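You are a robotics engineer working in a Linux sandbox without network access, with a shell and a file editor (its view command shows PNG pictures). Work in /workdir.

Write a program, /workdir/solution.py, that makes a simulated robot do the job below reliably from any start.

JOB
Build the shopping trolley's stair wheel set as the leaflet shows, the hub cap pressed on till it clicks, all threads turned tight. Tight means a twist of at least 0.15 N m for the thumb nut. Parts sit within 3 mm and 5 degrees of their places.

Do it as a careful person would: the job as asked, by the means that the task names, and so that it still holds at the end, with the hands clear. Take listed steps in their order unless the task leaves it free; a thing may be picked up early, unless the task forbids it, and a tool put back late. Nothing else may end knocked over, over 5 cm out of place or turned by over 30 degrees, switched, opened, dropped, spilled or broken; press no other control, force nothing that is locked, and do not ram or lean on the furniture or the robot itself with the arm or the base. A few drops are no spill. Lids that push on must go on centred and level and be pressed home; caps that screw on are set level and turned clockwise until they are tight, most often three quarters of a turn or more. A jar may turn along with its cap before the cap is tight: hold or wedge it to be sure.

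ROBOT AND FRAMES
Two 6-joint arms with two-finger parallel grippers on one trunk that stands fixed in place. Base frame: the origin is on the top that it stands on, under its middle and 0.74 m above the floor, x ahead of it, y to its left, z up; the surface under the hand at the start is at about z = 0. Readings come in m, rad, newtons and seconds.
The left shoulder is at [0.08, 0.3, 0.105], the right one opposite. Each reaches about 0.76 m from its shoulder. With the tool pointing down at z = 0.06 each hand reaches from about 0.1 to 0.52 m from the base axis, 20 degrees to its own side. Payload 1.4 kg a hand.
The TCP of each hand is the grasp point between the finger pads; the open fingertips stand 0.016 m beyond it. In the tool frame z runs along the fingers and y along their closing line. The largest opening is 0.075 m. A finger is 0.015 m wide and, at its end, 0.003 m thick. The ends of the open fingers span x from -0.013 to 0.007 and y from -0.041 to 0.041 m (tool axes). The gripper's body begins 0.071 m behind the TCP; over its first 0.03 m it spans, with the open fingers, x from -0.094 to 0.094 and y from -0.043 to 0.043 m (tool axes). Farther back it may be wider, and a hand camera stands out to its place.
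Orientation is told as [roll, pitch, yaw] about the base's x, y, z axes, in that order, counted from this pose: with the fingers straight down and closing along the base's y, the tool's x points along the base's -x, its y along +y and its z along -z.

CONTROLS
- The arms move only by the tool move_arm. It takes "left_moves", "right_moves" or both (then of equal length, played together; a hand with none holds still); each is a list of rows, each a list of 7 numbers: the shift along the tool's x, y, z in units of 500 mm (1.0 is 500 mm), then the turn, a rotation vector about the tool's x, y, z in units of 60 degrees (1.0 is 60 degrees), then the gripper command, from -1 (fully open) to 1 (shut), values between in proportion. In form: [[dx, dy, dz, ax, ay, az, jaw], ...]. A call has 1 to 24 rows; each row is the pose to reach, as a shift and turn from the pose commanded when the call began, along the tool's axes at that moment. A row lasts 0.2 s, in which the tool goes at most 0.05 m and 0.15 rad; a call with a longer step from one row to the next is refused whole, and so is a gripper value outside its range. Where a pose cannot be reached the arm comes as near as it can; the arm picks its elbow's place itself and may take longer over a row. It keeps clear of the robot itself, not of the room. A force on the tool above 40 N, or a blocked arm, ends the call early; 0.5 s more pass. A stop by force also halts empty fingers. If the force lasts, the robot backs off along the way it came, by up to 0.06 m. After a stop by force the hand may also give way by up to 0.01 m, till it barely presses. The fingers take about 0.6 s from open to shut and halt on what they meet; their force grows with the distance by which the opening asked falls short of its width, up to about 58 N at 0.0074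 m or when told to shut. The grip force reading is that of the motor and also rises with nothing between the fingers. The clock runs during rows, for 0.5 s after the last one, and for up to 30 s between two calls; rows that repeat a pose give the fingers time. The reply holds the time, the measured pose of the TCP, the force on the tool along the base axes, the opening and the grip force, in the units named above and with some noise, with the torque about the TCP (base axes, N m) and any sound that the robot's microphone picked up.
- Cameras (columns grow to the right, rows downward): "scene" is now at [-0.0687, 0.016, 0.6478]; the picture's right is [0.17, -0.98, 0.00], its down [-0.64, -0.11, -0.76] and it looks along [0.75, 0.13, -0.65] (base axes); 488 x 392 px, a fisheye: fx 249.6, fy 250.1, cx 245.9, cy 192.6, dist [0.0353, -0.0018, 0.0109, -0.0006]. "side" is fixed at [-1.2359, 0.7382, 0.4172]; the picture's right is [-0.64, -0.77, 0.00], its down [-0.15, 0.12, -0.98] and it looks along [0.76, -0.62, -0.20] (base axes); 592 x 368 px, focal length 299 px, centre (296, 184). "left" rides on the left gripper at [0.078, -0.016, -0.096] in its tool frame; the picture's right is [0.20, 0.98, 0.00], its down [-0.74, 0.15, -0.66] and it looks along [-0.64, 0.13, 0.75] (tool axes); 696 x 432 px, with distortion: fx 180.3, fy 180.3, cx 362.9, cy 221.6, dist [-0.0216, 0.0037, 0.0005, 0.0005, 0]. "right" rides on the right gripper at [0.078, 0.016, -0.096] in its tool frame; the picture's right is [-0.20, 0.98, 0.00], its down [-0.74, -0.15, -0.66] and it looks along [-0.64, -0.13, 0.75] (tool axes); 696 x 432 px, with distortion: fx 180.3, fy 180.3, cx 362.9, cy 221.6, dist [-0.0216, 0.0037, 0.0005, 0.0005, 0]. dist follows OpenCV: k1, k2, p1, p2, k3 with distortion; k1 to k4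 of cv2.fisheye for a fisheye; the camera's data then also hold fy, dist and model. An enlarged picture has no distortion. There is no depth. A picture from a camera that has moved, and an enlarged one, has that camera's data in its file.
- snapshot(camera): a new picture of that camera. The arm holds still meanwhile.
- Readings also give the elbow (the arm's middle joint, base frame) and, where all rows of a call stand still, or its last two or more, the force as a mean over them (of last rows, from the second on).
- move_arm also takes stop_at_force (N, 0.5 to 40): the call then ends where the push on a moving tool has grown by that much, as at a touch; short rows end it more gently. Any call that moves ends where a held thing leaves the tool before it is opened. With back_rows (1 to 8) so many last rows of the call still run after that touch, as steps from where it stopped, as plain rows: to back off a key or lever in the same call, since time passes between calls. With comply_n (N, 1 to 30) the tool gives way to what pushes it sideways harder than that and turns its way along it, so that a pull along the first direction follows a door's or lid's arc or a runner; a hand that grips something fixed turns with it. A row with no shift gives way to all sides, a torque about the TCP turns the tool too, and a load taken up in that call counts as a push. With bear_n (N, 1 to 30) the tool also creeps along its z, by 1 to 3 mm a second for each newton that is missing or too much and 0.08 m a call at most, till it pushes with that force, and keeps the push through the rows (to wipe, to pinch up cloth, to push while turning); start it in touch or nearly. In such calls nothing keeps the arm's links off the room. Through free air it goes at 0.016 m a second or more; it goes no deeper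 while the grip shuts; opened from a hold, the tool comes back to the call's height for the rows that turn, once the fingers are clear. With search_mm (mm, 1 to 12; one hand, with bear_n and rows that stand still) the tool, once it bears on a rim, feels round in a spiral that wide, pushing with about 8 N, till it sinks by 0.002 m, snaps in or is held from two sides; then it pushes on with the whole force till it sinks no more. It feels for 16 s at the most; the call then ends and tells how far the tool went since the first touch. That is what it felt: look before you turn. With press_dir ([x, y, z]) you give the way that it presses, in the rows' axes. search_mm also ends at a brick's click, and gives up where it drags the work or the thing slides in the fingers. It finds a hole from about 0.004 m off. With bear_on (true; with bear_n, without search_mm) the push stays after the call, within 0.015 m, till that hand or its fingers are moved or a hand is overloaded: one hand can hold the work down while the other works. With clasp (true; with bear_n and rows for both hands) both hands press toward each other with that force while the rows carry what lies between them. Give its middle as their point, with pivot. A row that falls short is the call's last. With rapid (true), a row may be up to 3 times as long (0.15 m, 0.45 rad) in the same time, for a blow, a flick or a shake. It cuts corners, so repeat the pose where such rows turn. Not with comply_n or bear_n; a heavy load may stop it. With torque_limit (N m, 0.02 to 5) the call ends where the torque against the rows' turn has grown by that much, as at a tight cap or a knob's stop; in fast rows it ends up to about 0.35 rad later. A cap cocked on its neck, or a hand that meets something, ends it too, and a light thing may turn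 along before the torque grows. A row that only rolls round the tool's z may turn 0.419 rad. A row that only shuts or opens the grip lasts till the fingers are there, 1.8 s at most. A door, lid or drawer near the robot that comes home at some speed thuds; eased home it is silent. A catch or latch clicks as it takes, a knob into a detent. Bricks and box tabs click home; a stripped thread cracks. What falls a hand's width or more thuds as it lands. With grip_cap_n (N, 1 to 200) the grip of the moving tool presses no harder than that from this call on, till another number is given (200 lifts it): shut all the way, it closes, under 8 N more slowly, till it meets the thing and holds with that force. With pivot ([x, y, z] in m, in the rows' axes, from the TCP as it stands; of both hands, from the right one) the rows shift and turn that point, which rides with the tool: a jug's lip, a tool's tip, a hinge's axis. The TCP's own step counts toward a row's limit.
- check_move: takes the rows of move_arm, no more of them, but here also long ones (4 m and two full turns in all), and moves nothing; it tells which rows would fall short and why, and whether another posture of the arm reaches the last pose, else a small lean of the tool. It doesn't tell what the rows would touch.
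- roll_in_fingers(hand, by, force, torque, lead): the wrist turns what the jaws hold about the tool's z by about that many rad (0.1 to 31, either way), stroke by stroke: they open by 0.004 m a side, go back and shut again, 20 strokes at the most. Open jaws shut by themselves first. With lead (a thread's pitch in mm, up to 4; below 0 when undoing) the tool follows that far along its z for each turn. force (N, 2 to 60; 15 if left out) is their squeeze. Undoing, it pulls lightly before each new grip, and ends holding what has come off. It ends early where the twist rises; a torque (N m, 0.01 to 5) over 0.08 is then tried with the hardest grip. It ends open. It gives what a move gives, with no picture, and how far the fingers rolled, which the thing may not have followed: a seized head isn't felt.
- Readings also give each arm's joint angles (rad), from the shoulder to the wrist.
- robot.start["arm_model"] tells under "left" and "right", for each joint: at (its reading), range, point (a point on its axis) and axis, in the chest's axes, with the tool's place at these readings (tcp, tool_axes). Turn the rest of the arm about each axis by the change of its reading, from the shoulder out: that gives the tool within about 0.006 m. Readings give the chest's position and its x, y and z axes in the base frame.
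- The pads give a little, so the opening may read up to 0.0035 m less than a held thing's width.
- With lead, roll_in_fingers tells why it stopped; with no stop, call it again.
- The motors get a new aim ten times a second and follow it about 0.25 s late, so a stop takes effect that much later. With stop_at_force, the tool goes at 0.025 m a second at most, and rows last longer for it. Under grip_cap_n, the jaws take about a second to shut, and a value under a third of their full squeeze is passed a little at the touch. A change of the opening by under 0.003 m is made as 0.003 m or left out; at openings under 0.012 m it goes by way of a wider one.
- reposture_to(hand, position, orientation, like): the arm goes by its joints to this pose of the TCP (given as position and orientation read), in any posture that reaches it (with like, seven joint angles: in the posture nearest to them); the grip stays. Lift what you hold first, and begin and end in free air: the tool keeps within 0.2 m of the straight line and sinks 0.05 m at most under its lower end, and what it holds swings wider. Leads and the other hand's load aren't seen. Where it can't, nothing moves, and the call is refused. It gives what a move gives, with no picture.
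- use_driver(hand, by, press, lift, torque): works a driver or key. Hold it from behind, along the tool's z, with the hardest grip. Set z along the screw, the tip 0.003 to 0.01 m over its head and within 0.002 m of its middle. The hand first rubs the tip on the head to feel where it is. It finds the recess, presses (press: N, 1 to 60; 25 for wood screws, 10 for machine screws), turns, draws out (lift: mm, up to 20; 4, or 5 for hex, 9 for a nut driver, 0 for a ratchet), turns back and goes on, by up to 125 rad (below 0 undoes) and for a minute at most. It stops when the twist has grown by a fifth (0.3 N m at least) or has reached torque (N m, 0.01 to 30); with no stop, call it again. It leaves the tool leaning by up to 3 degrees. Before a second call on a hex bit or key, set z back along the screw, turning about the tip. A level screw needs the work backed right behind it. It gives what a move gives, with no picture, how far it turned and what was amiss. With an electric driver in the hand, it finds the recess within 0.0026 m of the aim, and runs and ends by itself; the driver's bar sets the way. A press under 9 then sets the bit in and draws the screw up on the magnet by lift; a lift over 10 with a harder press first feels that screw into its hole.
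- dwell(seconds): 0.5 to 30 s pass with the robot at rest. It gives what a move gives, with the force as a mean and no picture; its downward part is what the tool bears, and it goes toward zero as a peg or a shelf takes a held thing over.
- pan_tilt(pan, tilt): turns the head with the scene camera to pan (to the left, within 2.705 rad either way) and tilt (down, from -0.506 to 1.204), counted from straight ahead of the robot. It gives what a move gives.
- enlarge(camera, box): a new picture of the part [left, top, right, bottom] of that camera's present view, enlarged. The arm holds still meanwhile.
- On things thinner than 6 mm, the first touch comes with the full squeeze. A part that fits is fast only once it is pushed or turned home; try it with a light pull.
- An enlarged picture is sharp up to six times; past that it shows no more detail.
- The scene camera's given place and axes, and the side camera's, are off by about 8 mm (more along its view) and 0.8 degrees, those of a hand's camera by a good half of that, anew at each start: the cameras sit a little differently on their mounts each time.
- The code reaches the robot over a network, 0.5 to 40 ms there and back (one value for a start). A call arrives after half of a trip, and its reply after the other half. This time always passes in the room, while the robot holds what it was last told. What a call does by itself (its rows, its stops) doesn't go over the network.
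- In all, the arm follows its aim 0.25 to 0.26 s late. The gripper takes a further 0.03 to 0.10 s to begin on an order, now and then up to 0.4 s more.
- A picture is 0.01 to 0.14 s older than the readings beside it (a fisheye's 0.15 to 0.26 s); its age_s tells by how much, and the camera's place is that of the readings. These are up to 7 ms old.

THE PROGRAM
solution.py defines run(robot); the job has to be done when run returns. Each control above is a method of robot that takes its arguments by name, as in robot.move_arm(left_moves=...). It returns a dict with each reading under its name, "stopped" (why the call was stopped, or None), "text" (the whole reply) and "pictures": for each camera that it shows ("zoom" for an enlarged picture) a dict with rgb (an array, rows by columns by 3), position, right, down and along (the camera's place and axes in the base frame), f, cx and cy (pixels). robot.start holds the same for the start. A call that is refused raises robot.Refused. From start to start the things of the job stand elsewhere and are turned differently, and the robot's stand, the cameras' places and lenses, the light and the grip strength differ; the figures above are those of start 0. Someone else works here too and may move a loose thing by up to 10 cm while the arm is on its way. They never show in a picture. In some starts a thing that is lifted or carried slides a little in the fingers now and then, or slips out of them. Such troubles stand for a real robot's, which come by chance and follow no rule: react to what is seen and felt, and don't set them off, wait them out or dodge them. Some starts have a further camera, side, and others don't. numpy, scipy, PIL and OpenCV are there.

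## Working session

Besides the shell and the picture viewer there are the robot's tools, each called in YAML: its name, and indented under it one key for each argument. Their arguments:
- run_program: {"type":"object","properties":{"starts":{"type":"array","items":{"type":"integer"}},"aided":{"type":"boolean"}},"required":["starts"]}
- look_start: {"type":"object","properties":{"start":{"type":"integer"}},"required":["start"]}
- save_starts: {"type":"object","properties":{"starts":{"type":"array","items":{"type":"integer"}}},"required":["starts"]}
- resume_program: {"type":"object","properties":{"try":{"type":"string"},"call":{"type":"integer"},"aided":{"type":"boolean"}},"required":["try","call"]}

Start 0 reads:
t: 0.0
left_position: [0.3958, 0.2962, 0.109]
left_orientation: [-0.009, 0.028, -0.002]
left_wrist_force: [-0.6, -0.2, -0.3]
left_ft_torque: [-0.05, -0.02, -0.02]
left_gripper_width: 0.075
left_grip_force: 0.1
left_joint angles: [0.007, 0.449, 0.0, 1.344, 1.377, 1.562, 0.005]
left_elbow: [0.194, 0.2991, 0.3428]
right_position: [0.3983, -0.2962, 0.1171]
right_orientation: [0.005, 0.031, 0.0]
right_wrist_force: [-0.1, -0.3, -0.4]
right_ft_torque: [-0.02, 0.01, 0.01]
right_gripper_width: 0.075
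right_grip_force: 0.0
right_joint angles: [0.007, 0.464, 0.0, 1.288, 1.421, 1.566, 0.007]
right_elbow: [0.198, -0.2988, 0.341]
chest position: [-0.0001, -0.0001, 0.105]
chest axes: [[1.0, 0.0, 0.0], [0.0, 1.0, 0.0], [0.0, 0.0, 1.0]]
head pan, tilt: [0.175, 0.705]
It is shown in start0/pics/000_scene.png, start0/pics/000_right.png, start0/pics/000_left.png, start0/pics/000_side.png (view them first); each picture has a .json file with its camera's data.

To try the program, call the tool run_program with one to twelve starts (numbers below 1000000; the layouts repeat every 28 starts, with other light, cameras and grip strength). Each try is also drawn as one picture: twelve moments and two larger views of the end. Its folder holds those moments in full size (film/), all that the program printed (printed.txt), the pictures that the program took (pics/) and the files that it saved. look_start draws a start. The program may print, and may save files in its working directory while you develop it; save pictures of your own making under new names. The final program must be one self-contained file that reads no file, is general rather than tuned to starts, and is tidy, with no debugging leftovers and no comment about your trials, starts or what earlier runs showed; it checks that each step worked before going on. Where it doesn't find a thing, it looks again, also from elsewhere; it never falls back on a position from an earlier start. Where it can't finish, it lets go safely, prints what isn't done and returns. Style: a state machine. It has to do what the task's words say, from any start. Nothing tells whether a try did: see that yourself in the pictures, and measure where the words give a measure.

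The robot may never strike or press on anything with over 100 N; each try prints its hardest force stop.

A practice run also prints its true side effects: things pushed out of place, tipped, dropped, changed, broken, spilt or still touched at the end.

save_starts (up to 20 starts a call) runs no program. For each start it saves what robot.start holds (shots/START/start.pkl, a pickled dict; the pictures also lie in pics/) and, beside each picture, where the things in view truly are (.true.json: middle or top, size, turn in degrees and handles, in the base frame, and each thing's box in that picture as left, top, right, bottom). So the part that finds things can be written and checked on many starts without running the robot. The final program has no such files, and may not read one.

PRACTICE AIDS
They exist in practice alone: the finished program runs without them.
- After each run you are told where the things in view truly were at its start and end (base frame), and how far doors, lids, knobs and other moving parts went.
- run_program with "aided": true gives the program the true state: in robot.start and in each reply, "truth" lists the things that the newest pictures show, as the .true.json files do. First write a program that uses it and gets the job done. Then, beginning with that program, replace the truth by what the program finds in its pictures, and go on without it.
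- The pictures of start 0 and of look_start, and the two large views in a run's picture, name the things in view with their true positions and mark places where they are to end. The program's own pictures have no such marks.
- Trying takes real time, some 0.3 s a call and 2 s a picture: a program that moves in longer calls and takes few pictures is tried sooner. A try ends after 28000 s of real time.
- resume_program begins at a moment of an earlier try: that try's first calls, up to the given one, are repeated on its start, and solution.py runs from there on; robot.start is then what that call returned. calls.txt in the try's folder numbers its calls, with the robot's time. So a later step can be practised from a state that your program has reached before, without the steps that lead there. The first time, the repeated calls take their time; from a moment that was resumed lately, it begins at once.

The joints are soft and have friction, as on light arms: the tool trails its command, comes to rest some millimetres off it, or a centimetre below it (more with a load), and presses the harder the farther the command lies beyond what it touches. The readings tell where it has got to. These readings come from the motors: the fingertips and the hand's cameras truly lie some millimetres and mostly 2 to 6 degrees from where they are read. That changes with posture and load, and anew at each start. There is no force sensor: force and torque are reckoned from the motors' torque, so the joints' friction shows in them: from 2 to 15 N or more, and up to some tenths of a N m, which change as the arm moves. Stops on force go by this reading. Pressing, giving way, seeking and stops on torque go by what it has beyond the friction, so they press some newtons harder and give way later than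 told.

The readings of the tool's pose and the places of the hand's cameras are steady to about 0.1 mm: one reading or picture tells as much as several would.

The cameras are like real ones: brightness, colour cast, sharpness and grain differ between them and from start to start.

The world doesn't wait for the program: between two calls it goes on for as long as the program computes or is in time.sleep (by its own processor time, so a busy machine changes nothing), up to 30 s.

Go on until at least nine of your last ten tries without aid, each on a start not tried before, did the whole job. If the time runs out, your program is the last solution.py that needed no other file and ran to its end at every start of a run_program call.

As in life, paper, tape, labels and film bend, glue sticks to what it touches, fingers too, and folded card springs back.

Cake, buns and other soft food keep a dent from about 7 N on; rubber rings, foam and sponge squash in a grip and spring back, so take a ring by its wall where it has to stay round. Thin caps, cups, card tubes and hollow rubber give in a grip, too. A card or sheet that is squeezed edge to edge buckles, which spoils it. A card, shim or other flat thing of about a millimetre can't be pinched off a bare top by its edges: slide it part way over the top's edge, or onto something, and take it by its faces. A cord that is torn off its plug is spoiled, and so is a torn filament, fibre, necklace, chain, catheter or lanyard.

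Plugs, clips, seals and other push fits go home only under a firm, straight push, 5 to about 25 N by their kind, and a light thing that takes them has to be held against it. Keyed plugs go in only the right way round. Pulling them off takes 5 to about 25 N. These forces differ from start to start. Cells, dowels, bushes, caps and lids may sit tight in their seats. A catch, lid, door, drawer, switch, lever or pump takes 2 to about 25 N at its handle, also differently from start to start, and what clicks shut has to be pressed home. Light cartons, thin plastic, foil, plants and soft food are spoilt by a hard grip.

```bash
cd /workdir; ls -laR . | head -60; nproc; free -g; python3 -c "import cv2, numpy, scipy; print(cv2.__version__, numpy.__version__, scipy.__version__)"; pip list 2>/dev/null
```

```text
.:
total 16
drwxr-xr-x  4 agent agent 4096 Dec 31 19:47 .
drwxr-xr-x 22 root  root  4096 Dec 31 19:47 ..
drwxr-xr-x  2 agent agent 4096 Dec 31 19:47 pics
drwxr-xr-x  3 agent agent 4096 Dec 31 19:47 start0

./pics:
total 8
drwxr-xr-x 2 agent agent 4096 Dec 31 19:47 .
drwxr-xr-x 4 agent agent 4096 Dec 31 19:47 ..

./start0:
total 12
drwxr-xr-x 3 agent agent 4096 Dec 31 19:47 .
drwxr-xr-x 4 agent agent 4096 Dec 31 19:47 ..
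drwxr-xr-x 2 agent agent 4096 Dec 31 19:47 pics

./start0/pics:
total 1424
drwxr-xr-x 2 agent agent   4096 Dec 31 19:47 .
drwxr-xr-x 3 agent agent   4096 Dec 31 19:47 ..
-rw-r--r-- 1 agent agent    276 Jan  1  1970 000_left.json
-rw-r--r-- 1 agent agent 406910 Jan  1  1970 000_left.png
-rw-r--r-- 1 agent agent    278 Jan  1  1970 000_right.json
-rw-r--r-- 1 agent agent 435363 Jan  1  1970 000_right.png
-rw-r--r-- 1 agent agent    275 Jan  1  1970 000_scene.json
-rw-r--r-- 1 agent agent 268687 Jan  1  1970 000_scene.png
-rw-r--r-- 1 agent agent    199 Jan  1  1970 000_side.json
-rw-r--r-- 1 agent agent 311461 Jan  1  1970 000_side.png
2
               total        used        free      shared  buff/cache   available
Mem:               3           0           3           0           0           3
Swap:              0           0           0
4.12.0 2.3.5 1.16.1
```

View /workdir/start0/pics/000_scene.png

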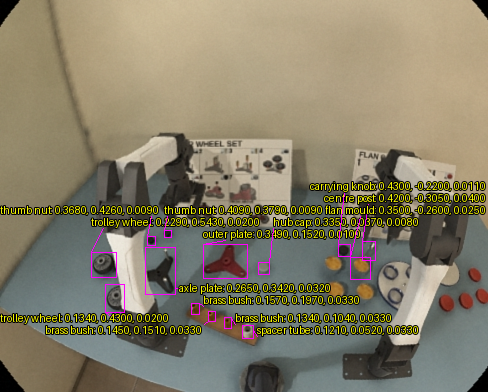

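View /workdir/start0/pics/000_right.png

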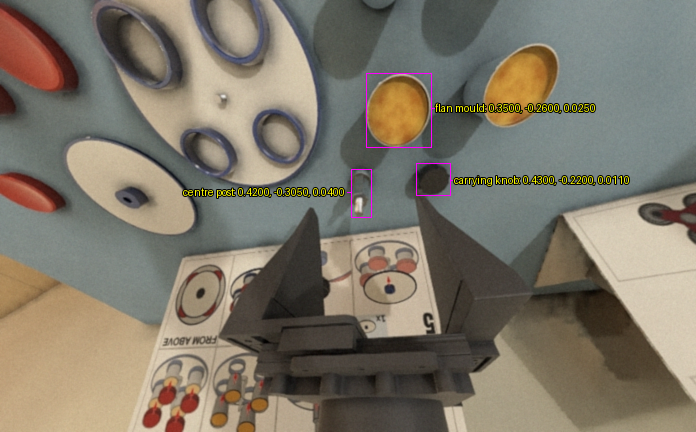

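View /workdir/start0/pics/000_left.png

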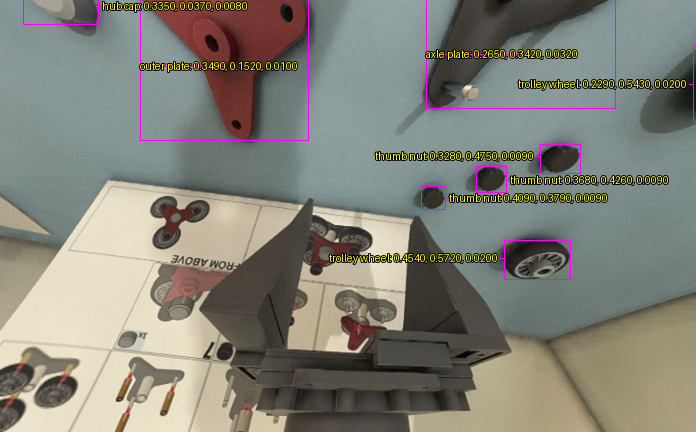

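View /workdir/start0/pics/000_side.png

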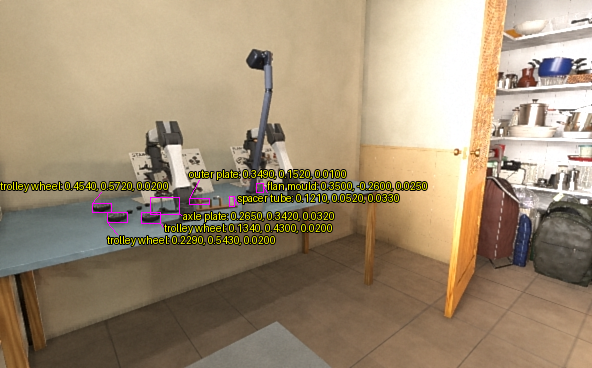

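save_starts:
  starts: [0,1,2,3,4,5,6,7,8,9,10,11,12,13]

```text
shots/0: start.pkl, pics/000_scene.true.json, pics/000_right.true.json, pics/000_left.true.json, pics/000_side.true.json
shots/1: start.pkl, pics/000_scene.true.json, pics/000_right.true.json, pics/000_left.true.json, pics/000_side.true.json
shots/2: start.pkl, pics/000_scene.true.json, pics/000_right.true.json, pics/000_left.true.json, pics/000_side.true.json
shots/3: start.pkl, pics/000_scene.true.json, pics/000_right.true.json, pics/000_left.true.json, pics/000_side.true.json
shots/4: start.pkl, pics/000_scene.true.json, pics/000_right.true.json, pics/000_left.true.json, pics/000_side.true.json
shots/5: start.pkl, pics/000_scene.true.json, pics/000_right.true.json, pics/000_left.true.json, pics/000_side.true.json
shots/6: start.pkl, pics/000_scene.true.json, pics/000_right.true.json, pics/000_left.true.json, pics/000_side.true.json
shots/7: start.pkl, pics/000_scene.true.json, pics/000_right.true.json, pics/000_left.true.json, pics/000_side.true.json
shots/8: start.pkl, pics/000_scene.true.json, pics/000_right.true.json, pics/000_left.true.json, pics/000_side.true.json
shots/9: start.pkl, pics/000_scene.true.json, pics/000_right.true.json, pics/000_left.true.json, pics/000_side.true.json
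shots/10: start.pkl, pics/000_scene.true.json, pics/000_right.true.json, pics/000_left.true.json, pics/000_side.true.json
shots/11: start.pkl, pics/000_scene.true.json, pics/000_right.true.json, pics/000_left.true.json, pics/000_side.true.json
shots/12: start.pkl, pics/000_scene.true.json, pics/000_right.true.json, pics/000_left.true.json, pics/000_side.true.json
shots/13: start.pkl, pics/000_scene.true.json, pics/000_right.true.json, pics/000_left.true.json, pics/000_side.true.json
```

```bash
cd /workdir; cat start0/pics/*.json; ls -R shots | head -40; python3 -m pip list 2>/dev/null; python3 -V; which gcc g++ cc
```

```text
{"position": [0.3201, 0.281, 0.2074], "right": [-0.2019, 0.9794, -0.0037], "down": [0.7563, 0.1583, 0.6348], "along": [0.6222, 0.1254, -0.7727], "f": 180.3, "cx": 362.9, "cy": 221.6, "fy": 180.3, "dist": [-0.0216, 0.0037, 0.0005, 0.0005, 0], "model": "radial", "age_s": 0.048}{"position": [0.3231, -0.2803, 0.2163], "right": [0.2027, 0.9792, -0.0026], "down": [0.758, -0.1553, 0.6334], "along": [0.6199, -0.1304, -0.7737], "f": 180.3, "cx": 362.9, "cy": 221.6, "fy": 180.3, "dist": [-0.0216, 0.0037, 0.0005, 0.0005, 0], "model": "radial", "age_s": 0.034}{"position": [-0.0687, 0.016, 0.6478], "right": [0.1731, -0.9849, 0.0], "down": [-0.6388, -0.1123, -0.7611], "along": [0.7496, 0.1318, -0.6486], "f": 249.6, "cx": 245.9, "cy": 192.6, "fy": 250.1, "dist": [0.0353, -0.0018, 0.0109, -0.0006], "model": "fisheye", "age_s": 0.209}{"position": [-1.2359, 0.7382, 0.4172], "right": [-0.636, -0.7717, 0.0], "down": [-0.1513, 0.1247, -0.9806], "along": [0.7567, -0.6236, -0.1961], "f": 298.9, "cx": 296.0, "cy": 184.0, "age_s": 0.032}shots:
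0
1
10
11
12
13
2
3
4
5
6
7
8
9

shots/0:
pics
start.pkl

shots/0/pics:
000_left.json
000_left.png
000_left.true.json
000_right.json
000_right.png
000_right.true.json
000_scene.json
000_scene.png
000_scene.true.json
000_side.json
000_side.png
000_side.true.json

shots/1:
pics
start.pkl

shots/1/pics:
000_left.json
Python 3.13.15which: no gcc in (/usr/local/sbin:/usr/local/bin:/usr/sbin:/usr/bin:/sbin:/bin)
which: no g++ in (/usr/local/sbin:/usr/local/bin:/usr/sbin:/usr/bin:/sbin:/bin)
which: no cc in (/usr/local/sbin:/usr/local/bin:/usr/sbin:/usr/bin:/sbin:/bin)
```

```bash
cd /workdir; cat shots/0/pics/000_scene.true.json; echo; python3 -c "
import pickle
s=pickle.load(open('shots/0/start.pkl','rb'))
for k,v in s.items():
    if k=='pictures':
        for c,p in v.items(): print(c,{a:(b if a!='rgb' else b.shape) for a,b in p.items()})
    else: print(k,repr(v))
"
```

```text
{"time_s": 0.0, "things": [{"name": "axle plate", "centre": [0.265, 0.342, 0.032], "size": [0.132, 0.117, 0.064], "yaw": -99.0, "tilt": 0, "foot_top_z": [0.0, 0.064], "box": [145, 247, 175, 294]}, {"name": "spacer tube", "centre": [0.121, 0.052, 0.033], "size": [0.024, 0.024, 0.042], "yaw": 166.0, "tilt": 0, "foot_top_z": [0.012, 0.054], "box": [242, 325, 253, 338]}, {"name": "brass bush", "centre": [0.157, 0.197, 0.033], "size": [0.014, 0.013, 0.042], "yaw": 166.0, "tilt": 0, "foot_top_z": [0.012, 0.054], "box": [191, 303, 199, 314]}, {"name": "trolley wheel", "centre": [0.134, 0.43, 0.02], "size": [0.076, 0.076, 0.04], "yaw": 164.0, "tilt": 0, "foot_top_z": [0.0, 0.04], "box": [105, 284, 124, 312]}, {"name": "brass bush", "centre": [0.145, 0.151, 0.033], "size": [0.014, 0.013, 0.042], "yaw": 166.0, "tilt": 0, "foot_top_z": [0.012, 0.054], "box": [208, 311, 215, 321]}, {"name": "trolley wheel", "centre":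 [0.229, 0.543, 0.02], "size": [0.076, 0.076, 0.04], "yaw": 179.0, "tilt": 0, "foot_top_z": [0.0, 0.04], "box": [91, 252, 116, 277]}, {"name": "brass bush", "centre": [0.134, 0.104, 0.033], "size": [0.014, 0.013, 0.042], "yaw": 166.0, "tilt": 0, "foot_top_z": [0.012, 0.054], "box": [224, 317, 231, 328]}, {"name": "trolley wheel", "centre": [0.454, 0.572, 0.02], "size": [0.076, 0.076, 0.04], "yaw": -164.0, "tilt": 0, "foot_top_z": [0.0, 0.04]}, {"name": "outer plate", "centre": [0.349, 0.152, 0.01], "size": [0.131, 0.118, 0.019], "yaw": -88.0, "tilt": 0, "foot_top_z": [0.0, 0.019], "box": [203, 244, 247, 278]}, {"name": "thumb nut", "centre": [0.409, 0.379, 0.009], "size": [0.026, 0.026, 0.017], "yaw": -166.0, "tilt": 0, "foot_top_z": [0.0, 0.017], "box": [164, 230, 171, 237]}, {"name": "thumb nut", "centre": [0.368, 0.426, 0.009], "size": [0.026, 0.026, 0.017], "yaw": -178.0, "tilt": 0, "foot_top_z": [0.0, 0.017], "box": [147, 236, 155, 245]}, {"name": "thumb nut", "centre": [0.328, 0.475, 0.009], "size": [0.026, 0.026, 0.017], "yaw": 157.0, "tilt": 0, "foot_top_z": [0.0, 0.017]}, {"name": "hub cap", "centre": [0.335, 0.037, 0.008], "size": [0.034, 0.034, 0.016], "yaw": -156.0, "tilt": 0, "foot_top_z": [0.0, 0.017], "box": [258, 262, 269, 274]}, {"name": "centre post", "centre": [0.42, -0.305, 0.04], "size": [0.025, 0.025, 0.08], "yaw": 180.0, "tilt": 0, "foot_top_z": [0.0, 0.08], "box": [362, 241, 375, 260]}, {"name": "flan mould", "centre": [0.35, -0.26, 0.025], "size": [0.051, 0.051, 0.05], "yaw": 180.0, "tilt": 0, "foot_top_z": [0.0, 0.05], "box": [350, 257, 370, 279]}, {"name": "carrying knob", "centre": [0.43, -0.22, 0.011], "size": [0.036, 0.036, 0.022], "yaw": -180.0, "tilt": 0, "foot_top_z": [0.0, 0.022], "box": [338, 244, 350, 256]}]}
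stopped None
text 't: 0.0\nleft_position: [0.3958, 0.2962, 0.109]\nleft_orientation: [-0.009, 0.028, -0.002]\nleft_wrist_force: [-0.6, -0.2, -0.3]\nleft_ft_torque: [-0.05, -0.02, -0.02]\nleft_gripper_width: 0.075\nleft_grip_force: 0.1\nleft_joint angles: [0.007, 0.449, 0.0, 1.344, 1.377, 1.562, 0.005]\nleft_elbow: [0.194, 0.2991, 0.3428]\nright_position: [0.3983, -0.2962, 0.1171]\nright_orientation: [0.005, 0.031, 0.0]\nright_wrist_force: [-0.1, -0.3, -0.4]\nright_ft_torque: [-0.02, 0.01, 0.01]\nright_gripper_width: 0.075\nright_grip_force: 0.0\nright_joint angles: [0.007, 0.464, 0.0, 1.288, 1.421, 1.566, 0.007]\nright_elbow: [0.198, -0.2988, 0.341]\nchest position: [-0.0001, -0.0001, 0.105]\nchest axes: [[1.0, 0.0, 0.0], [0.0, 1.0, 0.0], [0.0, 0.0, 1.0]]\nhead pan, tilt: [0.175, 0.705]'
t 0.0
left_position [0.3958, 0.2962, 0.109]
left_orientation [-0.009, 0.028, -0.002]
left_wrist_force [-0.6, -0.2, -0.3]
left_ft_torque [-0.05, -0.02, -0.02]
left_gripper_width 0.075
left_grip_force 0.1
left_joint angles [0.007, 0.449, 0.0, 1.344, 1.377, 1.562, 0.005]
left_elbow [0.194, 0.2991, 0.3428]
right_position [0.3983, -0.2962, 0.1171]
right_orientation [0.005, 0.031, 0.0]
right_wrist_force [-0.1, -0.3, -0.4]
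right_ft_torque [-0.02, 0.01, 0.01]
right_gripper_width 0.075
right_grip_force 0.0
right_joint angles [0.007, 0.464, 0.0, 1.288, 1.421, 1.566, 0.007]
right_elbow [0.198, -0.2988, 0.341]
chest position [-0.0001, -0.0001, 0.105]
chest axes [[1.0, 0.0, 0.0], [0.0, 1.0, 0.0], [0.0, 0.0, 1.0]]
head pan, tilt [0.175, 0.705]
scene {'position': array([-0.0687,  0.016 ,  0.6478]), 'right': array([ 0.1731, -0.9849,  0.    ]), 'down': array([-0.6388, -0.1123, -0.7611]), 'along': array([ 0.7496,  0.1318, -0.6486]), 'f': 249.6, 'cx': 245.9, 'cy': 192.6, 'fy': 250.1, 'dist': array([ 0.0353, -0.0018,  0.0109, -0.0006]), 'model': 'fisheye', 'age_s': 0.209, 'rgb': (392, 488, 3)}
right {'position': array([ 0.3231, -0.2803,  0.2163]), 'right': array([ 0.2027,  0.9792, -0.0026]), 'down': array([ 0.758 , -0.1553,  0.6334]), 'along': array([ 0.6199, -0.1304, -0.7737]), 'f': 180.3, 'cx': 362.9, 'cy': 221.6, 'fy': 180.3, 'dist': array([-0.0216,  0.0037,  0.0005,  0.0005,  0.    ]), 'model': 'radial', 'age_s': 0.034, 'rgb': (432, 696, 3)}
left {'position': array([0.3201, 0.281 , 0.2074]), 'right': array([-0.2019,  0.9794, -0.0037]), 'down': array([0.7563, 0.1583, 0.6348]), 'along': array([ 0.6222,  0.1254, -0.7727]), 'f': 180.3, 'cx': 362.9, 'cy': 221.6, 'fy': 180.3, 'dist': array([-0.0216,  0.0037,  0.0005,  0.0005,  0.    ]), 'model': 'radial', 'age_s': 0.048, 'rgb': (432, 696, 3)}
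side {'position': array([-1.2359,  0.7382,  0.4172]), 'right': array([-0.636 , -0.7717,  0.    ]), 'down': array([-0.1513,  0.1247, -0.9806]), 'along': array([ 0.7567, -0.6236, -0.1961]), 'f': 298.9, 'cx': 296.0, 'cy': 184.0, 'age_s': 0.032, 'rgb': (368, 592, 3)}
arm_model {'left': {'at': [0.00681, 0.4482, 0.0, 1.34408, 1.37794, 1.56242, 0.00506], 'range': [[-2.58309, 3.01942], [-1.53589, 2.05949], [0.0, 0.0], [0.03491, 3.05433], [-1.53589, 1.53589], [0.03491, 3.10669], [-2.05949, 2.05949]], 'point': [[0.06, 0.3, -0.0409], [0.08, 0.2998, 0.0], [0.08, 0.2998, 0.0], [0.1944, 0.2991, 0.238], [0.4466, 0.2973, 0.2427], [0.484, 0.2971, 0.1676], [0.4435, 0.2971, 0.1334]], 'axis': [[0.0, 0.0, -1.0], [0.0069, 1.0, 0.0], [0.0, 0.0, 0.0], [0.0069, 1.0, 0.0], [0.0069, 1.0, 0.0], [0.9996, -0.0069, -0.0285], [0.0285, 0.0081, 0.9996]], 'slides': [False, False, False, False, False, False, False], 'tcp': [0.3958, 0.2961, 0.0038], 'tool_axes': [[-0.9996, 0.0019, 0.0285], [0.0016, 1.0, -0.0081], [-0.0285, -0.0081, -0.9996]]}, 'right': {'at': [0.00698, 0.46373, 0.0, 1.28893, 1.42017, 1.56591, 0.00785], 'range': [[-2.58309, 3.01942], [-1.53589, 2.05949], [0.0, 0.0], [0.03491, 3.05433], [-1.53589, 1.53589], [0.03491, 3.10669], [-2.05949, 2.05949]], 'point': [[0.06, -0.3, -0.0409], [0.08, -0.2998, 0.0], [0.08, -0.2998, 0.0], [0.1981, -0.299, 0.2361], [0.4499, -0.2972, 0.2508], [0.4871, -0.297, 0.1756], [0.4465, -0.2971, 0.1416]], 'axis': [[0.0, 0.0, 1.0], [-0.007, 1.0, 0.0], [0.0, 0.0, 0.0], [-0.007, 1.0, 0.0], [-0.007, 1.0, 0.0], [-0.9995, -0.007, 0.0313], [-0.0314, 0.0047, -0.9995]], 'slides': [False, False, False, False, False, False, False], 'tcp': [0.3984, -0.2965, 0.012], 'tool_axes': [[-0.9995, 0.0008, 0.0314], [0.001, 1.0, 0.0046], [-0.0314, 0.0047, -0.9995]]}}
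```

save_starts:
  starts: [14,15,16,17,18,19,20,21,22,23,24,25,26,27]

```text
shots/14: start.pkl, pics/000_scene.true.json, pics/000_right.true.json, pics/000_left.true.json, pics/000_side.true.json
shots/15: start.pkl, pics/000_scene.true.json, pics/000_right.true.json, pics/000_left.true.json, pics/000_side.true.json
shots/16: start.pkl, pics/000_scene.true.json, pics/000_right.true.json, pics/000_left.true.json, pics/000_side.true.json
shots/17: start.pkl, pics/000_scene.true.json, pics/000_right.true.json, pics/000_left.true.json, pics/000_side.true.json
shots/18: start.pkl, pics/000_scene.true.json, pics/000_right.true.json, pics/000_left.true.json, pics/000_side.true.json
shots/19: start.pkl, pics/000_scene.true.json, pics/000_right.true.json, pics/000_left.true.json, pics/000_side.true.json
shots/20: start.pkl, pics/000_scene.true.json, pics/000_right.true.json, pics/000_left.true.json, pics/000_side.true.json
shots/21: start.pkl, pics/000_scene.true.json, pics/000_right.true.json, pics/000_left.true.json, pics/000_side.true.json
shots/22: start.pkl, pics/000_scene.true.json, pics/000_right.true.json, pics/000_left.true.json, pics/000_side.true.json
shots/23: start.pkl, pics/000_scene.true.json, pics/000_right.true.json, pics/000_left.true.json, pics/000_side.true.json
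shots/24: start.pkl, pics/000_scene.true.json, pics/000_right.true.json, pics/000_left.true.json, pics/000_side.true.json
shots/25: start.pkl, pics/000_scene.true.json, pics/000_right.true.json, pics/000_left.true.json, pics/000_side.true.json
shots/26: start.pkl, pics/000_scene.true.json, pics/000_right.true.json, pics/000_left.true.json, pics/000_side.true.json
shots/27: start.pkl, pics/000_scene.true.json, pics/000_right.true.json, pics/000_left.true.json, pics/000_side.true.json
```

```bash
cd /workdir; mkdir -p tools view; cat > tools/mont.py <<'E'
import sys, cv2, numpy as np
def mont(imgs, cols, out, scale=1.0, labels=None):
    imgs=[cv2.imread(i) if isinstance(i,str) else i for i in imgs]
    imgs=[cv2.resize(i,None,fx=scale,fy=scale,interpolation=cv2.INTER_CUBIC if scale>1 else cv2.INTER_AREA) if scale!=1 else i.copy() for i in imgs]
    h=max(i.shape[0] for i in imgs); w=max(i.shape[1] for i in imgs)
    rows=(len(imgs)+cols-1)//cols
    M=np.zeros((rows*h,cols*w,3),np.uint8)
    for k,i in enumerate(imgs):
        if i.ndim==2: i=cv2.cvtColor(i,cv2.COLOR_GRAY2BGR)
        if labels: cv2.putText(i,str(labels[k]),(3,14),0,0.5,(0,0,0),3);cv2.putText(i,str(labels[k]),(3,14),0,0.5,(0,255,255),1)
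        r,c=divmod(k,cols); M[r*h:r*h+i.shape[0],c*w:c*w+i.shape[1]]=i
    cv2.imwrite(out,M)
if __name__=='__main__':
    mont(sys.argv[4:],int(sys.argv[2]),sys.argv[1],float(sys.argv[3]),labels=[a.split('/')[-1][:-4] for a in sys.argv[4:]])
E
python3 - <<'E'
import sys; sys.path.insert(0,'tools')
from mont import *
import cv2
ims=[cv2.imread(f'shots/{i}/pics/000_scene.png')[110:392] for i in range(28)]
mont(ims[:12],3,'view/a.png',1.0,labels=range(12))
mont(ims[12:],4,'view/b.png',1.0,labels=range(12,28))
import json,glob,pickle
for i in range(28):
    th={}
    for f in glob.glob(f'shots/{i}/pics/*.true.json'):
        for t in json.load(open(f))['things']:
            th[(t['name'],tuple(t['centre']))]=t
    s=pickle.load(open(f'shots/{i}/start.pkl','rb'))
    print(i,list(s['pictures']),s['head pan, tilt'],s['left_position'],s['right_position'],s['chest position'])
    print('   ','; '.join(f"{k[0]} {k[1][0]:.3f},{k[1][1]:.3f}"+(f" {t['yaw']:.0f}" if 'plate' in k[0] else '') for k,t in sorted(th.items())))
E
```

```text
0 ['scene', 'right', 'left', 'side'] [0.175, 0.705] [0.3958, 0.2962, 0.109] [0.3983, -0.2962, 0.1171] [-0.0001, -0.0001, 0.105]
    axle plate 0.265,0.342 -99; brass bush 0.134,0.104; brass bush 0.145,0.151; brass bush 0.157,0.197; carrying knob 0.430,-0.220; centre post 0.420,-0.305; flan mould 0.350,-0.260; hub cap 0.335,0.037; outer plate 0.349,0.152 -88; spacer tube 0.121,0.052; thumb nut 0.328,0.475; thumb nut 0.368,0.426; thumb nut 0.409,0.379; trolley wheel 0.134,0.430; trolley wheel 0.229,0.543; trolley wheel 0.454,0.572
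1 ['scene', 'right', 'left', 'side'] [0.691, 0.956] [0.3937, 0.2967, 0.1106] [0.3971, -0.2967, 0.118] [-0.0, -0.0, 0.1051]
    axle plate 0.242,0.314 -98; brass bush 0.146,0.049; brass bush 0.161,0.095; brass bush 0.175,0.141; carrying knob 0.430,-0.220; centre post 0.420,-0.305; flan mould 0.350,-0.260; hub cap 0.475,0.034; outer plate 0.316,0.123 -82; spacer tube 0.130,-0.002; thumb nut 0.332,0.419; thumb nut 0.351,0.328; thumb nut 0.359,0.464; trolley wheel 0.164,0.472; trolley wheel 0.277,0.491; trolley wheel 0.291,0.599
2 ['scene', 'right', 'left', 'side'] [0.002, 1.19] [0.3933, 0.296, 0.1103] [0.3975, -0.2968, 0.118] [-0.0002, 0.0001, 0.1049]
    axle plate 0.308,0.090 -76; brass bush 0.177,-0.098; brass bush 0.203,-0.139; brass bush 0.229,-0.179; carrying knob 0.430,-0.420; flan mould 0.260,-0.370; flan mould 0.350,-0.370; hub cap 0.346,-0.218; outer plate 0.371,-0.086 -87; spacer tube 0.258,-0.225; thumb nut 0.304,0.219; thumb nut 0.319,0.269; thumb nut 0.376,0.270; trolley wheel 0.174,0.236; trolley wheel 0.183,0.403; trolley wheel 0.312,0.375
3 ['scene', 'right', 'left', 'side'] [1.016, 1.124] [0.3973, 0.297, 0.1084] [0.3978, -0.2966, 0.1166] [-0.0, 0.0, 0.1049]
    axle plate 0.329,0.292 -99; brass bush 0.125,0.068; brass bush 0.153,0.107; brass bush 0.180,0.146; carrying knob 0.430,-0.220; centre post 0.420,-0.305; flan mould 0.350,-0.260; hub cap 0.446,0.087; outer plate 0.321,0.112 -112; spacer tube 0.094,0.023; thumb nut 0.364,0.398; thumb nut 0.366,0.484; thumb nut 0.421,0.401; trolley wheel 0.155,0.465; trolley wheel 0.181,0.614; trolley wheel 0.281,0.448
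4 ['scene', 'right', 'left', 'side'] [0.942, 0.988] [0.188, 0.6286, 0.1098] [0.397, -0.2965, 0.1188] [-0.0001, -0.0001, 0.1049]
    axle plate 0.241,0.310 -79; brass bush 0.127,0.060; brass bush 0.141,0.106; brass bush 0.155,0.152; carrying knob 0.430,-0.220; centre post 0.420,-0.305; flan mould 0.350,-0.260; hub cap 0.383,-0.024; outer plate 0.362,0.141 -100; spacer tube 0.111,0.008; thumb nut 0.340,0.441; thumb nut 0.378,0.489; thumb nut 0.414,0.335; trolley wheel 0.176,0.582; trolley wheel 0.255,0.454; trolley wheel 0.462,0.565
5 ['scene', 'right', 'left', 'side'] [0.836, 1.199] [0.3937, 0.2964, 0.1096] [0.3979, -0.2967, 0.117] [0.0, -0.0001, 0.105]
    axle plate 0.260,0.314 -86; brass bush 0.264,0.075; brass bush 0.265,0.123; brass bush 0.266,0.171; carrying knob 0.430,-0.220; centre post 0.420,-0.305; flan mould 0.350,-0.260; hub cap 0.306,-0.055; outer plate 0.377,0.103 -82; spacer tube 0.262,0.021; thumb nut 0.380,0.438; thumb nut 0.399,0.343; thumb nut 0.410,0.278; trolley wheel 0.149,0.601; trolley wheel 0.261,0.440; trolley wheel 0.360,0.556
6 ['scene', 'right', 'left', 'side'] [0.532, 1.201] [0.3959, 0.2968, 0.1079] [0.3976, -0.2961, 0.117] [-0.0, 0.0001, 0.1051]
    axle plate 0.343,0.195 -97; brass bush 0.113,0.059; brass bush 0.122,0.106; brass bush 0.131,0.153; carrying knob 0.430,-0.320; flan mould 0.350,-0.360; flan mould 0.350,-0.270; hub cap 0.436,0.018; outer plate 0.262,0.007 -103; spacer tube 0.103,0.005; thumb nut 0.260,0.348; thumb nut 0.316,0.388; thumb nut 0.409,0.316; trolley wheel 0.125,0.496; trolley wheel 0.168,0.383; trolley wheel 0.316,0.521
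7 ['scene', 'right', 'left', 'side'] [0.288, 1.201] [0.3958, 0.2965, 0.1102] [0.3975, -0.2969, 0.1181] [-0.0, 0.0, 0.1049]
    axle plate 0.268,0.325 -85; brass bush 0.214,0.071; brass bush 0.233,0.115; brass bush 0.252,0.159; carrying knob 0.430,-0.220; centre post 0.420,-0.305; flan mould 0.350,-0.260; hub cap 0.479,0.052; outer plate 0.373,0.102 -87; spacer tube 0.192,0.022; thumb nut 0.317,0.473; thumb nut 0.334,0.525; thumb nut 0.385,0.386; trolley wheel 0.178,0.614; trolley wheel 0.206,0.478; trolley wheel 0.427,0.551
8 ['scene', 'right', 'left', 'side'] [0.435, 0.887] [0.3971, 0.2966, 0.1094] [0.3977, -0.2968, 0.1173] [-0.0, 0.0001, 0.1049]
    axle plate 0.229,0.309 -111; brass bush 0.156,0.183; brass bush 0.169,0.137; brass bush 0.182,0.091; carrying knob 0.430,-0.220; centre post 0.420,-0.305; flan mould 0.350,-0.260; hub cap 0.294,0.009; outer plate 0.338,0.126 -89; spacer tube 0.197,0.039; thumb nut 0.376,0.455; thumb nut 0.377,0.301; thumb nut 0.430,0.434; trolley wheel 0.219,0.598; trolley wheel 0.263,0.488; trolley wheel 0.406,0.576
9 ['scene', 'right', 'left', 'side'] [0.466, 0.642] [0.3984, 0.2971, 0.1136] [0.3974, -0.2969, 0.1169] [-0.0, 0.0, 0.105]
    axle plate 0.254,0.312 -77; brass bush 0.242,0.186; brass bush 0.247,0.138; brass bush 0.252,0.091; carrying knob 0.430,-0.220; centre post 0.420,-0.305; flan mould 0.350,-0.260; hub cap 0.422,0.013; outer plate 0.386,0.142 -96; spacer tube 0.258,0.037; thumb nut 0.372,0.461; thumb nut 0.386,0.337; thumb nut 0.430,0.294; trolley wheel 0.249,0.567; trolley wheel 0.259,0.455; trolley wheel 0.414,0.548
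10 ['scene', 'right', 'left', 'side'] [0.768, 1.141] [0.3973, 0.2967, 0.1258] [0.3991, -0.2967, 0.1255] [-0.0002, -0.0001, 0.1049]
    axle plate 0.245,0.335 -82; brass bush 0.105,0.175; brass bush 0.115,0.128; brass bush 0.124,0.081; carrying knob 0.430,-0.220; centre post 0.420,-0.305; flan mould 0.350,-0.260; hub cap 0.287,-0.029; outer plate 0.261,0.163 -73; spacer tube 0.135,0.028; thumb nut 0.321,0.513; thumb nut 0.347,0.327; thumb nut 0.367,0.379; trolley wheel 0.164,0.486; trolley wheel 0.187,0.619; trolley wheel 0.363,0.597
11 ['scene', 'right', 'left', 'side'] [0.56, 0.85] [0.3982, 0.2969, 0.1162] [0.397, -0.2965, 0.1189] [-0.0, 0.0, 0.1049]
    axle plate 0.244,0.320 -89; brass bush 0.175,0.184; brass bush 0.181,0.136; brass bush 0.188,0.089; carrying knob 0.430,-0.220; centre post 0.420,-0.305; flan mould 0.350,-0.260; hub cap 0.212,-0.036; outer plate 0.356,0.157 -100; spacer tube 0.196,0.035; thumb nut 0.282,0.509; thumb nut 0.339,0.352; thumb nut 0.429,0.265; trolley wheel 0.180,0.604; trolley wheel 0.191,0.472; trolley wheel 0.401,0.569
12 ['scene', 'right', 'left', 'side'] [0.712, 1.072] [0.1876, 0.6289, 0.1085] [0.3966, -0.2963, 0.1187] [-0.0, 0.0002, 0.105]
    axle plate 0.315,0.290 -66; brass bush 0.161,0.057; brass bush 0.176,0.103; brass bush 0.192,0.148; carrying knob 0.430,-0.220; centre post 0.420,-0.305; flan mould 0.350,-0.260; hub cap 0.368,-0.050; outer plate 0.365,0.120 -90; spacer tube 0.143,0.006; thumb nut 0.310,0.443; thumb nut 0.377,0.433; thumb nut 0.420,0.440; trolley wheel 0.194,0.455; trolley wheel 0.223,0.590; trolley wheel 0.338,0.557
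13 ['scene', 'right', 'left', 'side'] [0.182, 0.717] [0.3969, 0.2961, 0.1073] [0.3971, -0.2965, 0.1187] [0.0, 0.0001, 0.105]
    axle plate 0.248,0.327 -111; brass bush 0.132,0.073; brass bush 0.145,0.119; brass bush 0.159,0.165; carrying knob 0.430,-0.220; centre post 0.420,-0.305; flan mould 0.350,-0.260; hub cap 0.413,0.018; outer plate 0.339,0.150 -84; spacer tube 0.117,0.021; thumb nut 0.331,0.463; thumb nut 0.357,0.358; thumb nut 0.427,0.487; trolley wheel 0.201,0.587; trolley wheel 0.202,0.482; trolley wheel 0.336,0.619
14 ['scene', 'right', 'left', 'side'] [0.661, 0.979] [0.3973, 0.2967, 0.1092] [0.3973, -0.2965, 0.1174] [0.0001, -0.0, 0.105]
    axle plate 0.232,0.306 -88; brass bush 0.130,0.185; brass bush 0.135,0.137; brass bush 0.141,0.090; carrying knob 0.430,-0.220; centre post 0.420,-0.305; flan mould 0.350,-0.260; hub cap 0.232,0.092; outer plate 0.386,0.146 -108; spacer tube 0.146,0.036; thumb nut 0.265,0.421; thumb nut 0.416,0.381; thumb nut 0.434,0.319; trolley wheel 0.187,0.468; trolley wheel 0.242,0.609; trolley wheel 0.373,0.538
15 ['scene', 'right', 'left', 'side'] [0.403, 1.201] [0.3948, 0.2966, 0.1118] [0.3955, -0.2968, 0.1202] [-0.0, 0.0002, 0.1049]
    axle plate 0.244,0.303 -89; brass bush 0.176,0.091; brass bush 0.188,0.137; brass bush 0.199,0.184; carrying knob 0.430,-0.220; centre post 0.420,-0.305; flan mould 0.350,-0.260; hub cap 0.286,-0.047; outer plate 0.324,0.141 -87; spacer tube 0.164,0.038; thumb nut 0.345,0.465; thumb nut 0.404,0.376; thumb nut 0.411,0.426; trolley wheel 0.127,0.452; trolley wheel 0.248,0.445; trolley wheel 0.277,0.587
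16 ['scene', 'right', 'left', 'side'] [0.328, 0.63] [0.1869, 0.6292, 0.1094] [0.3974, -0.2968, 0.1188] [0.0001, -0.0, 0.105]
    axle plate 0.284,0.276 -81; brass bush 0.153,0.177; brass bush 0.159,0.130; brass bush 0.165,0.082; carrying knob 0.430,-0.220; centre post 0.420,-0.305; flan mould 0.350,-0.260; hub cap 0.237,-0.017; outer plate 0.342,0.102 -92; spacer tube 0.171,0.028; thumb nut 0.302,0.485; thumb nut 0.368,0.491; thumb nut 0.418,0.354; trolley wheel 0.176,0.568; trolley wheel 0.215,0.461; trolley wheel 0.339,0.573
17 ['scene', 'right', 'left', 'side'] [-0.539, 0.937] [0.3988, 0.2967, 0.1138] [0.187, -0.6285, 0.1172] [-0.0001, -0.0, 0.1049]
    axle plate 0.301,-0.203 -99; brass bush 0.210,-0.387; brass bush 0.223,-0.433; brass bush 0.237,-0.479; flan mould 0.260,-0.760; flan mould 0.260,-0.670; flan mould 0.350,-0.670; hub cap 0.359,-0.494; outer plate 0.376,-0.383 -81; spacer tube 0.252,-0.531; thumb nut 0.285,-0.021; thumb nut 0.317,-0.080; thumb nut 0.430,-0.106; trolley wheel 0.131,-0.061; trolley wheel 0.260,0.077; trolley wheel 0.372,0.045
18 ['scene', 'right', 'left', 'side'] [0.473, 1.143] [0.396, 0.2962, 0.1104] [0.3964, -0.2971, 0.119] [0.0, -0.0, 0.1052]
    axle plate 0.234,0.333 -83; brass bush 0.209,0.085; brass bush 0.210,0.133; brass bush 0.211,0.181; carrying knob 0.430,-0.220; centre post 0.420,-0.305; flan mould 0.350,-0.260; hub cap 0.368,-0.038; outer plate 0.388,0.099 -87; spacer tube 0.207,0.031; thumb nut 0.365,0.346; thumb nut 0.372,0.470; thumb nut 0.441,0.373; trolley wheel 0.216,0.582; trolley wheel 0.264,0.462; trolley wheel 0.365,0.551
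19 ['scene', 'right', 'left', 'side'] [0.372, 0.902] [0.3982, 0.2966, 0.1088] [0.3977, -0.2968, 0.1171] [-0.0, -0.0001, 0.1051]
    axle plate 0.320,0.274 -87; brass bush 0.183,0.037; brass bush 0.193,0.084; brass bush 0.203,0.131; carrying knob 0.430,-0.220; centre post 0.420,-0.305; flan mould 0.350,-0.260; hub cap 0.467,0.011; outer plate 0.366,0.117 -84; spacer tube 0.172,-0.016; thumb nut 0.260,0.394; thumb nut 0.261,0.478; thumb nut 0.406,0.439; trolley wheel 0.144,0.425; trolley wheel 0.239,0.602; trolley wheel 0.364,0.549
20 ['scene', 'right', 'left', 'side'] [0.377, 1.201] [0.1873, 0.6283, 0.098] [0.3978, -0.2963, 0.118] [-0.0, -0.0001, 0.105]
    axle plate 0.296,0.284 -96; brass bush 0.133,0.221; brass bush 0.149,0.176; brass bush 0.165,0.130; carrying knob 0.430,-0.220; centre post 0.420,-0.305; flan mould 0.350,-0.260; hub cap 0.310,-0.030; outer plate 0.304,0.115 -73; spacer tube 0.183,0.079; thumb nut 0.300,0.449; thumb nut 0.316,0.394; thumb nut 0.397,0.498; trolley wheel 0.190,0.422; trolley wheel 0.254,0.627; trolley wheel 0.480,0.528
21 ['scene', 'right', 'left', 'side'] [0.297, 1.091] [0.3931, 0.2964, 0.1108] [0.3972, -0.2966, 0.1183] [-0.0001, -0.0, 0.1052]
    axle plate 0.230,0.189 -69; brass bush 0.140,-0.053; brass bush 0.167,-0.013; brass bush 0.193,0.027; carrying knob 0.430,-0.320; flan mould 0.350,-0.360; flan mould 0.350,-0.270; hub cap 0.433,-0.119; outer plate 0.403,0.016 -81; spacer tube 0.110,-0.098; thumb nut 0.321,0.359; thumb nut 0.395,0.275; thumb nut 0.444,0.258; trolley wheel 0.242,0.374; trolley wheel 0.242,0.507; trolley wheel 0.357,0.497
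22 ['scene', 'right', 'left', 'side'] [0.281, 1.201] [0.3962, 0.2964, 0.1073] [0.3988, -0.2965, 0.117] [0.0001, 0.0, 0.1049]
    axle plate 0.335,0.302 -83; brass bush 0.141,0.091; brass bush 0.142,0.139; brass bush 0.143,0.187; carrying knob 0.430,-0.220; centre post 0.420,-0.305; flan mould 0.350,-0.260; hub cap 0.435,0.013; outer plate 0.290,0.111 -108; spacer tube 0.139,0.037; thumb nut 0.369,0.406; thumb nut 0.372,0.455; thumb nut 0.425,0.409; trolley wheel 0.168,0.612; trolley wheel 0.217,0.480; trolley wheel 0.345,0.552
23 ['scene', 'right', 'left', 'side'] [0.962, 1.201] [0.3965, 0.2972, 0.1047] [0.3989, -0.2972, 0.117] [0.0001, -0.0001, 0.1049]
    axle plate 0.222,0.309 -105; brass bush 0.140,0.154; brass bush 0.163,0.111; brass bush 0.185,0.069; carrying knob 0.430,-0.220; centre post 0.420,-0.305; flan mould 0.350,-0.260; hub cap 0.330,-0.056; outer plate 0.384,0.118 -70; spacer tube 0.210,0.021; thumb nut 0.353,0.374; thumb nut 0.412,0.366; thumb nut 0.477,0.370; trolley wheel 0.245,0.456; trolley wheel 0.255,0.631; trolley wheel 0.424,0.555
24 ['scene', 'right', 'left', 'side'] [0.848, 1.101] [0.3981, 0.2969, 0.1182] [0.3987, -0.2966, 0.1259] [-0.0001, -0.0001, 0.105]
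    axle plate 0.282,0.286 -106; brass bush 0.166,0.099; brass bush 0.166,0.147; brass bush 0.167,0.195; carrying knob 0.430,-0.220; centre post 0.420,-0.305; flan mould 0.350,-0.260; hub cap 0.397,-0.031; outer plate 0.347,0.116 -82; spacer tube 0.165,0.045; thumb nut 0.333,0.488; thumb nut 0.362,0.438; thumb nut 0.399,0.357; trolley wheel 0.179,0.434; trolley wheel 0.238,0.578; trolley wheel 0.356,0.606
25 ['scene', 'right', 'left', 'side'] [0.353, 1.115] [0.3961, 0.2967, 0.1018] [0.3984, -0.2972, 0.126] [-0.0002, -0.0, 0.1049]
    axle plate 0.305,0.171 -88; brass bush 0.102,0.153; brass bush 0.129,0.113; brass bush 0.156,0.074; carrying knob 0.430,-0.320; flan mould 0.350,-0.360; flan mould 0.350,-0.270; hub cap 0.432,-0.064; outer plate 0.306,0.016 -96; spacer tube 0.186,0.029; thumb nut 0.365,0.350; thumb nut 0.421,0.210; thumb nut 0.452,0.304; trolley wheel 0.225,0.488; trolley wheel 0.253,0.375; trolley wheel 0.446,0.479
26 ['scene', 'right', 'left', 'side'] [0.312, 0.934] [0.3986, 0.2966, 0.1168] [0.3958, -0.2968, 0.1232] [0.0001, -0.0002, 0.105]
    axle plate 0.250,0.299 -78; brass bush 0.120,0.132; brass bush 0.149,0.094; brass bush 0.178,0.056; carrying knob 0.430,-0.220; centre post 0.420,-0.305; flan mould 0.350,-0.260; hub cap 0.293,-0.050; outer plate 0.335,0.123 -88; spacer tube 0.210,0.012; thumb nut 0.286,0.418; thumb nut 0.352,0.345; thumb nut 0.401,0.370; trolley wheel 0.139,0.569; trolley wheel 0.195,0.454; trolley wheel 0.351,0.606
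27 ['scene', 'right', 'left', 'side'] [0.953, 0.756] [0.3976, 0.2964, 0.1092] [0.3977, -0.2968, 0.1172] [-0.0001, 0.0, 0.1051]
    axle plate 0.240,0.310 -68; brass bush 0.186,0.060; brass bush 0.192,0.107; brass bush 0.198,0.155; carrying knob 0.430,-0.220; centre post 0.420,-0.305; flan mould 0.350,-0.260; hub cap 0.294,-0.008; outer plate 0.331,0.127 -67; spacer tube 0.180,0.006; thumb nut 0.303,0.500; thumb nut 0.412,0.383; thumb nut 0.440,0.318; trolley wheel 0.199,0.473; trolley wheel 0.241,0.615; trolley wheel 0.381,0.594
```

View /workdir/view/a.png

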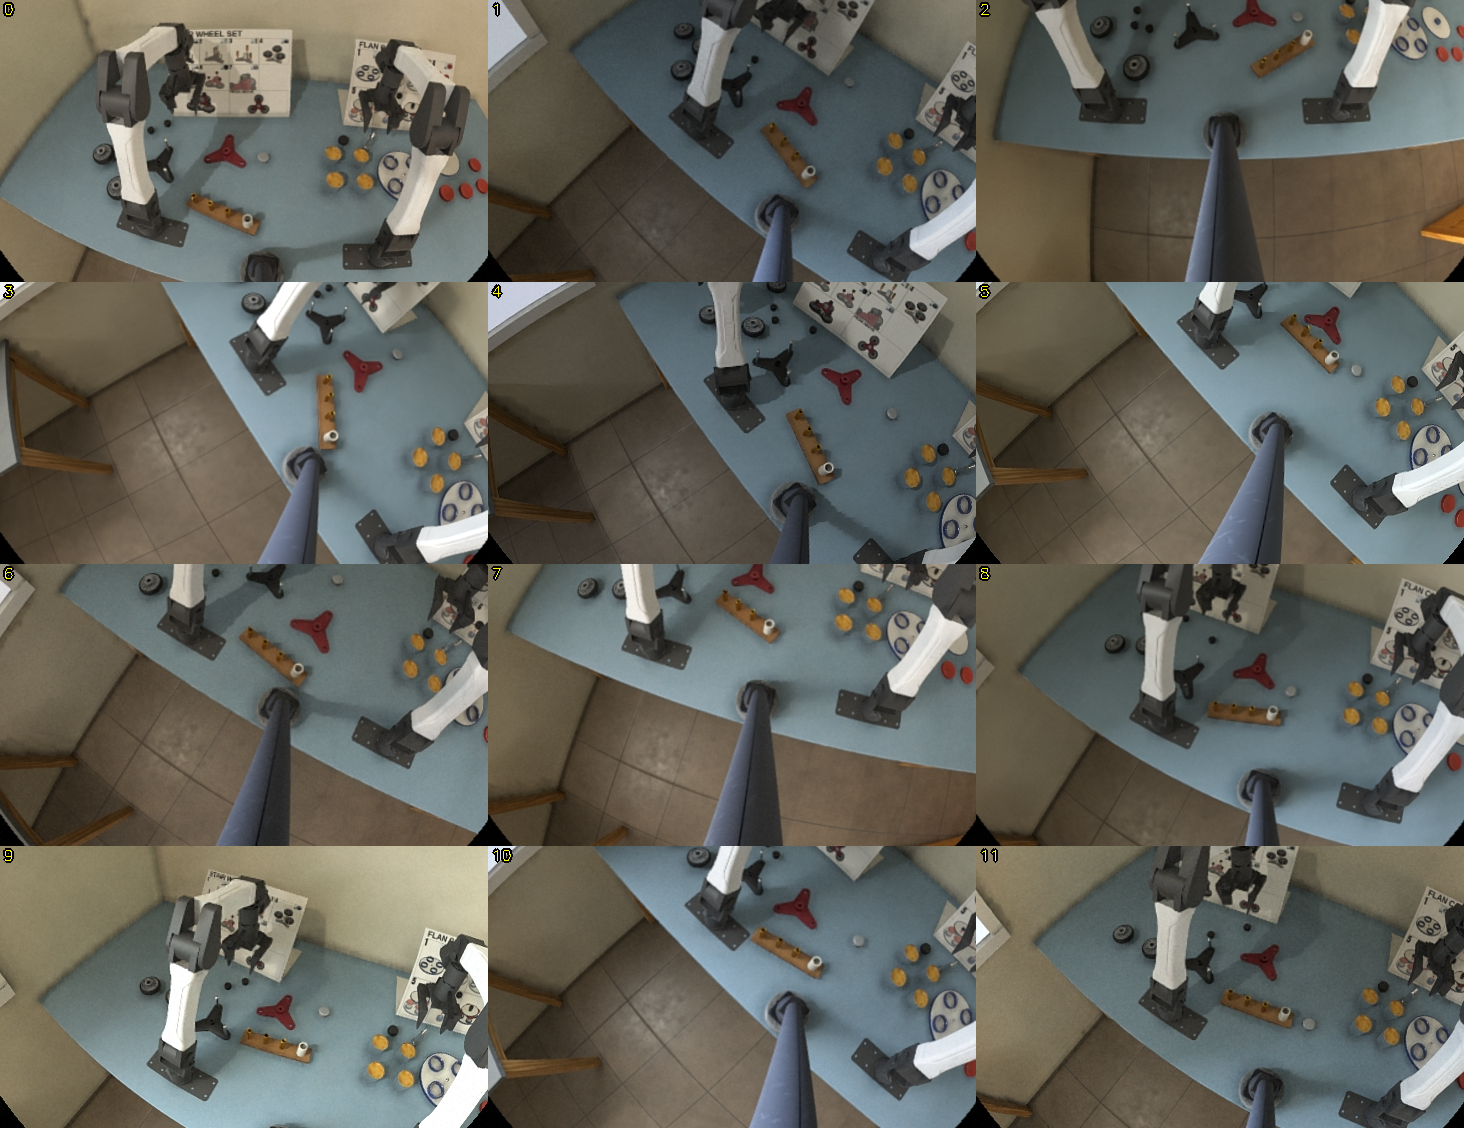

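```bash
cd /workdir; cat > solution.py <<'E'
import numpy as np, cv2
from scipy.spatial.transform import Rotation as Rot
R0=np.diag([-1.,1,-1])
def run(robot):
    s=robot.start
    r=robot.reposture_to(hand='left',position=[0.10,0.62,0.25],orientation=[0,0,1.4])
    print(r['text'])
    r=robot.pan_tilt(pan=0.3,tilt=0.7)
    print(r['text'], list(r['pictures']))
    r=robot.snapshot(camera='scene')
    print(r['text'])
    p=r['pictures']['scene']
    def proj(X):
        d=np.array(X)-p['position']; c=np.array([d@p['right'],d@p['down'],d@p['along']])
        uv,_=cv2.fisheye.projectPoints(c.reshape(1,1,3),np.zeros(3),np.zeros(3),np.array([[p['f'],0,p['cx']],[0,p['fy'],p['cy']],[0,0,1]]),p['dist'])
        return uv.ravel()
    u,v=proj([0.55,0.19,0.08])
    print(u,v)
    for box in ([u-85,v-60,u+85,v+60],[u-80,v-55,u,v+5],[u-5,v-55,u+75,v+5],[u-80,v-5,u,v+55],[u-5,v-5,u+75,v+55]):
        r=robot.enlarge(camera='scene',box=[int(b) for b in box])
        z=r['pictures']['zoom']
        print({k:(w if k!='rgb' else w.shape) for k,w in z.items()})
    for X in ([0.265,0.342,0.03],[0.349,0.152,0.01],[0.14,0.125,0.03],[0.134,0.43,0.02],[0.368,0.426,0.01],[0.335,0.037,0.01]):
        u,v=proj(X)
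        r=robot.enlarge(camera='scene',box=[int(b) for b in [u-40,v-32,u+40,v+32]])
    print(r['text'])
E
```

```text
(no output)
```

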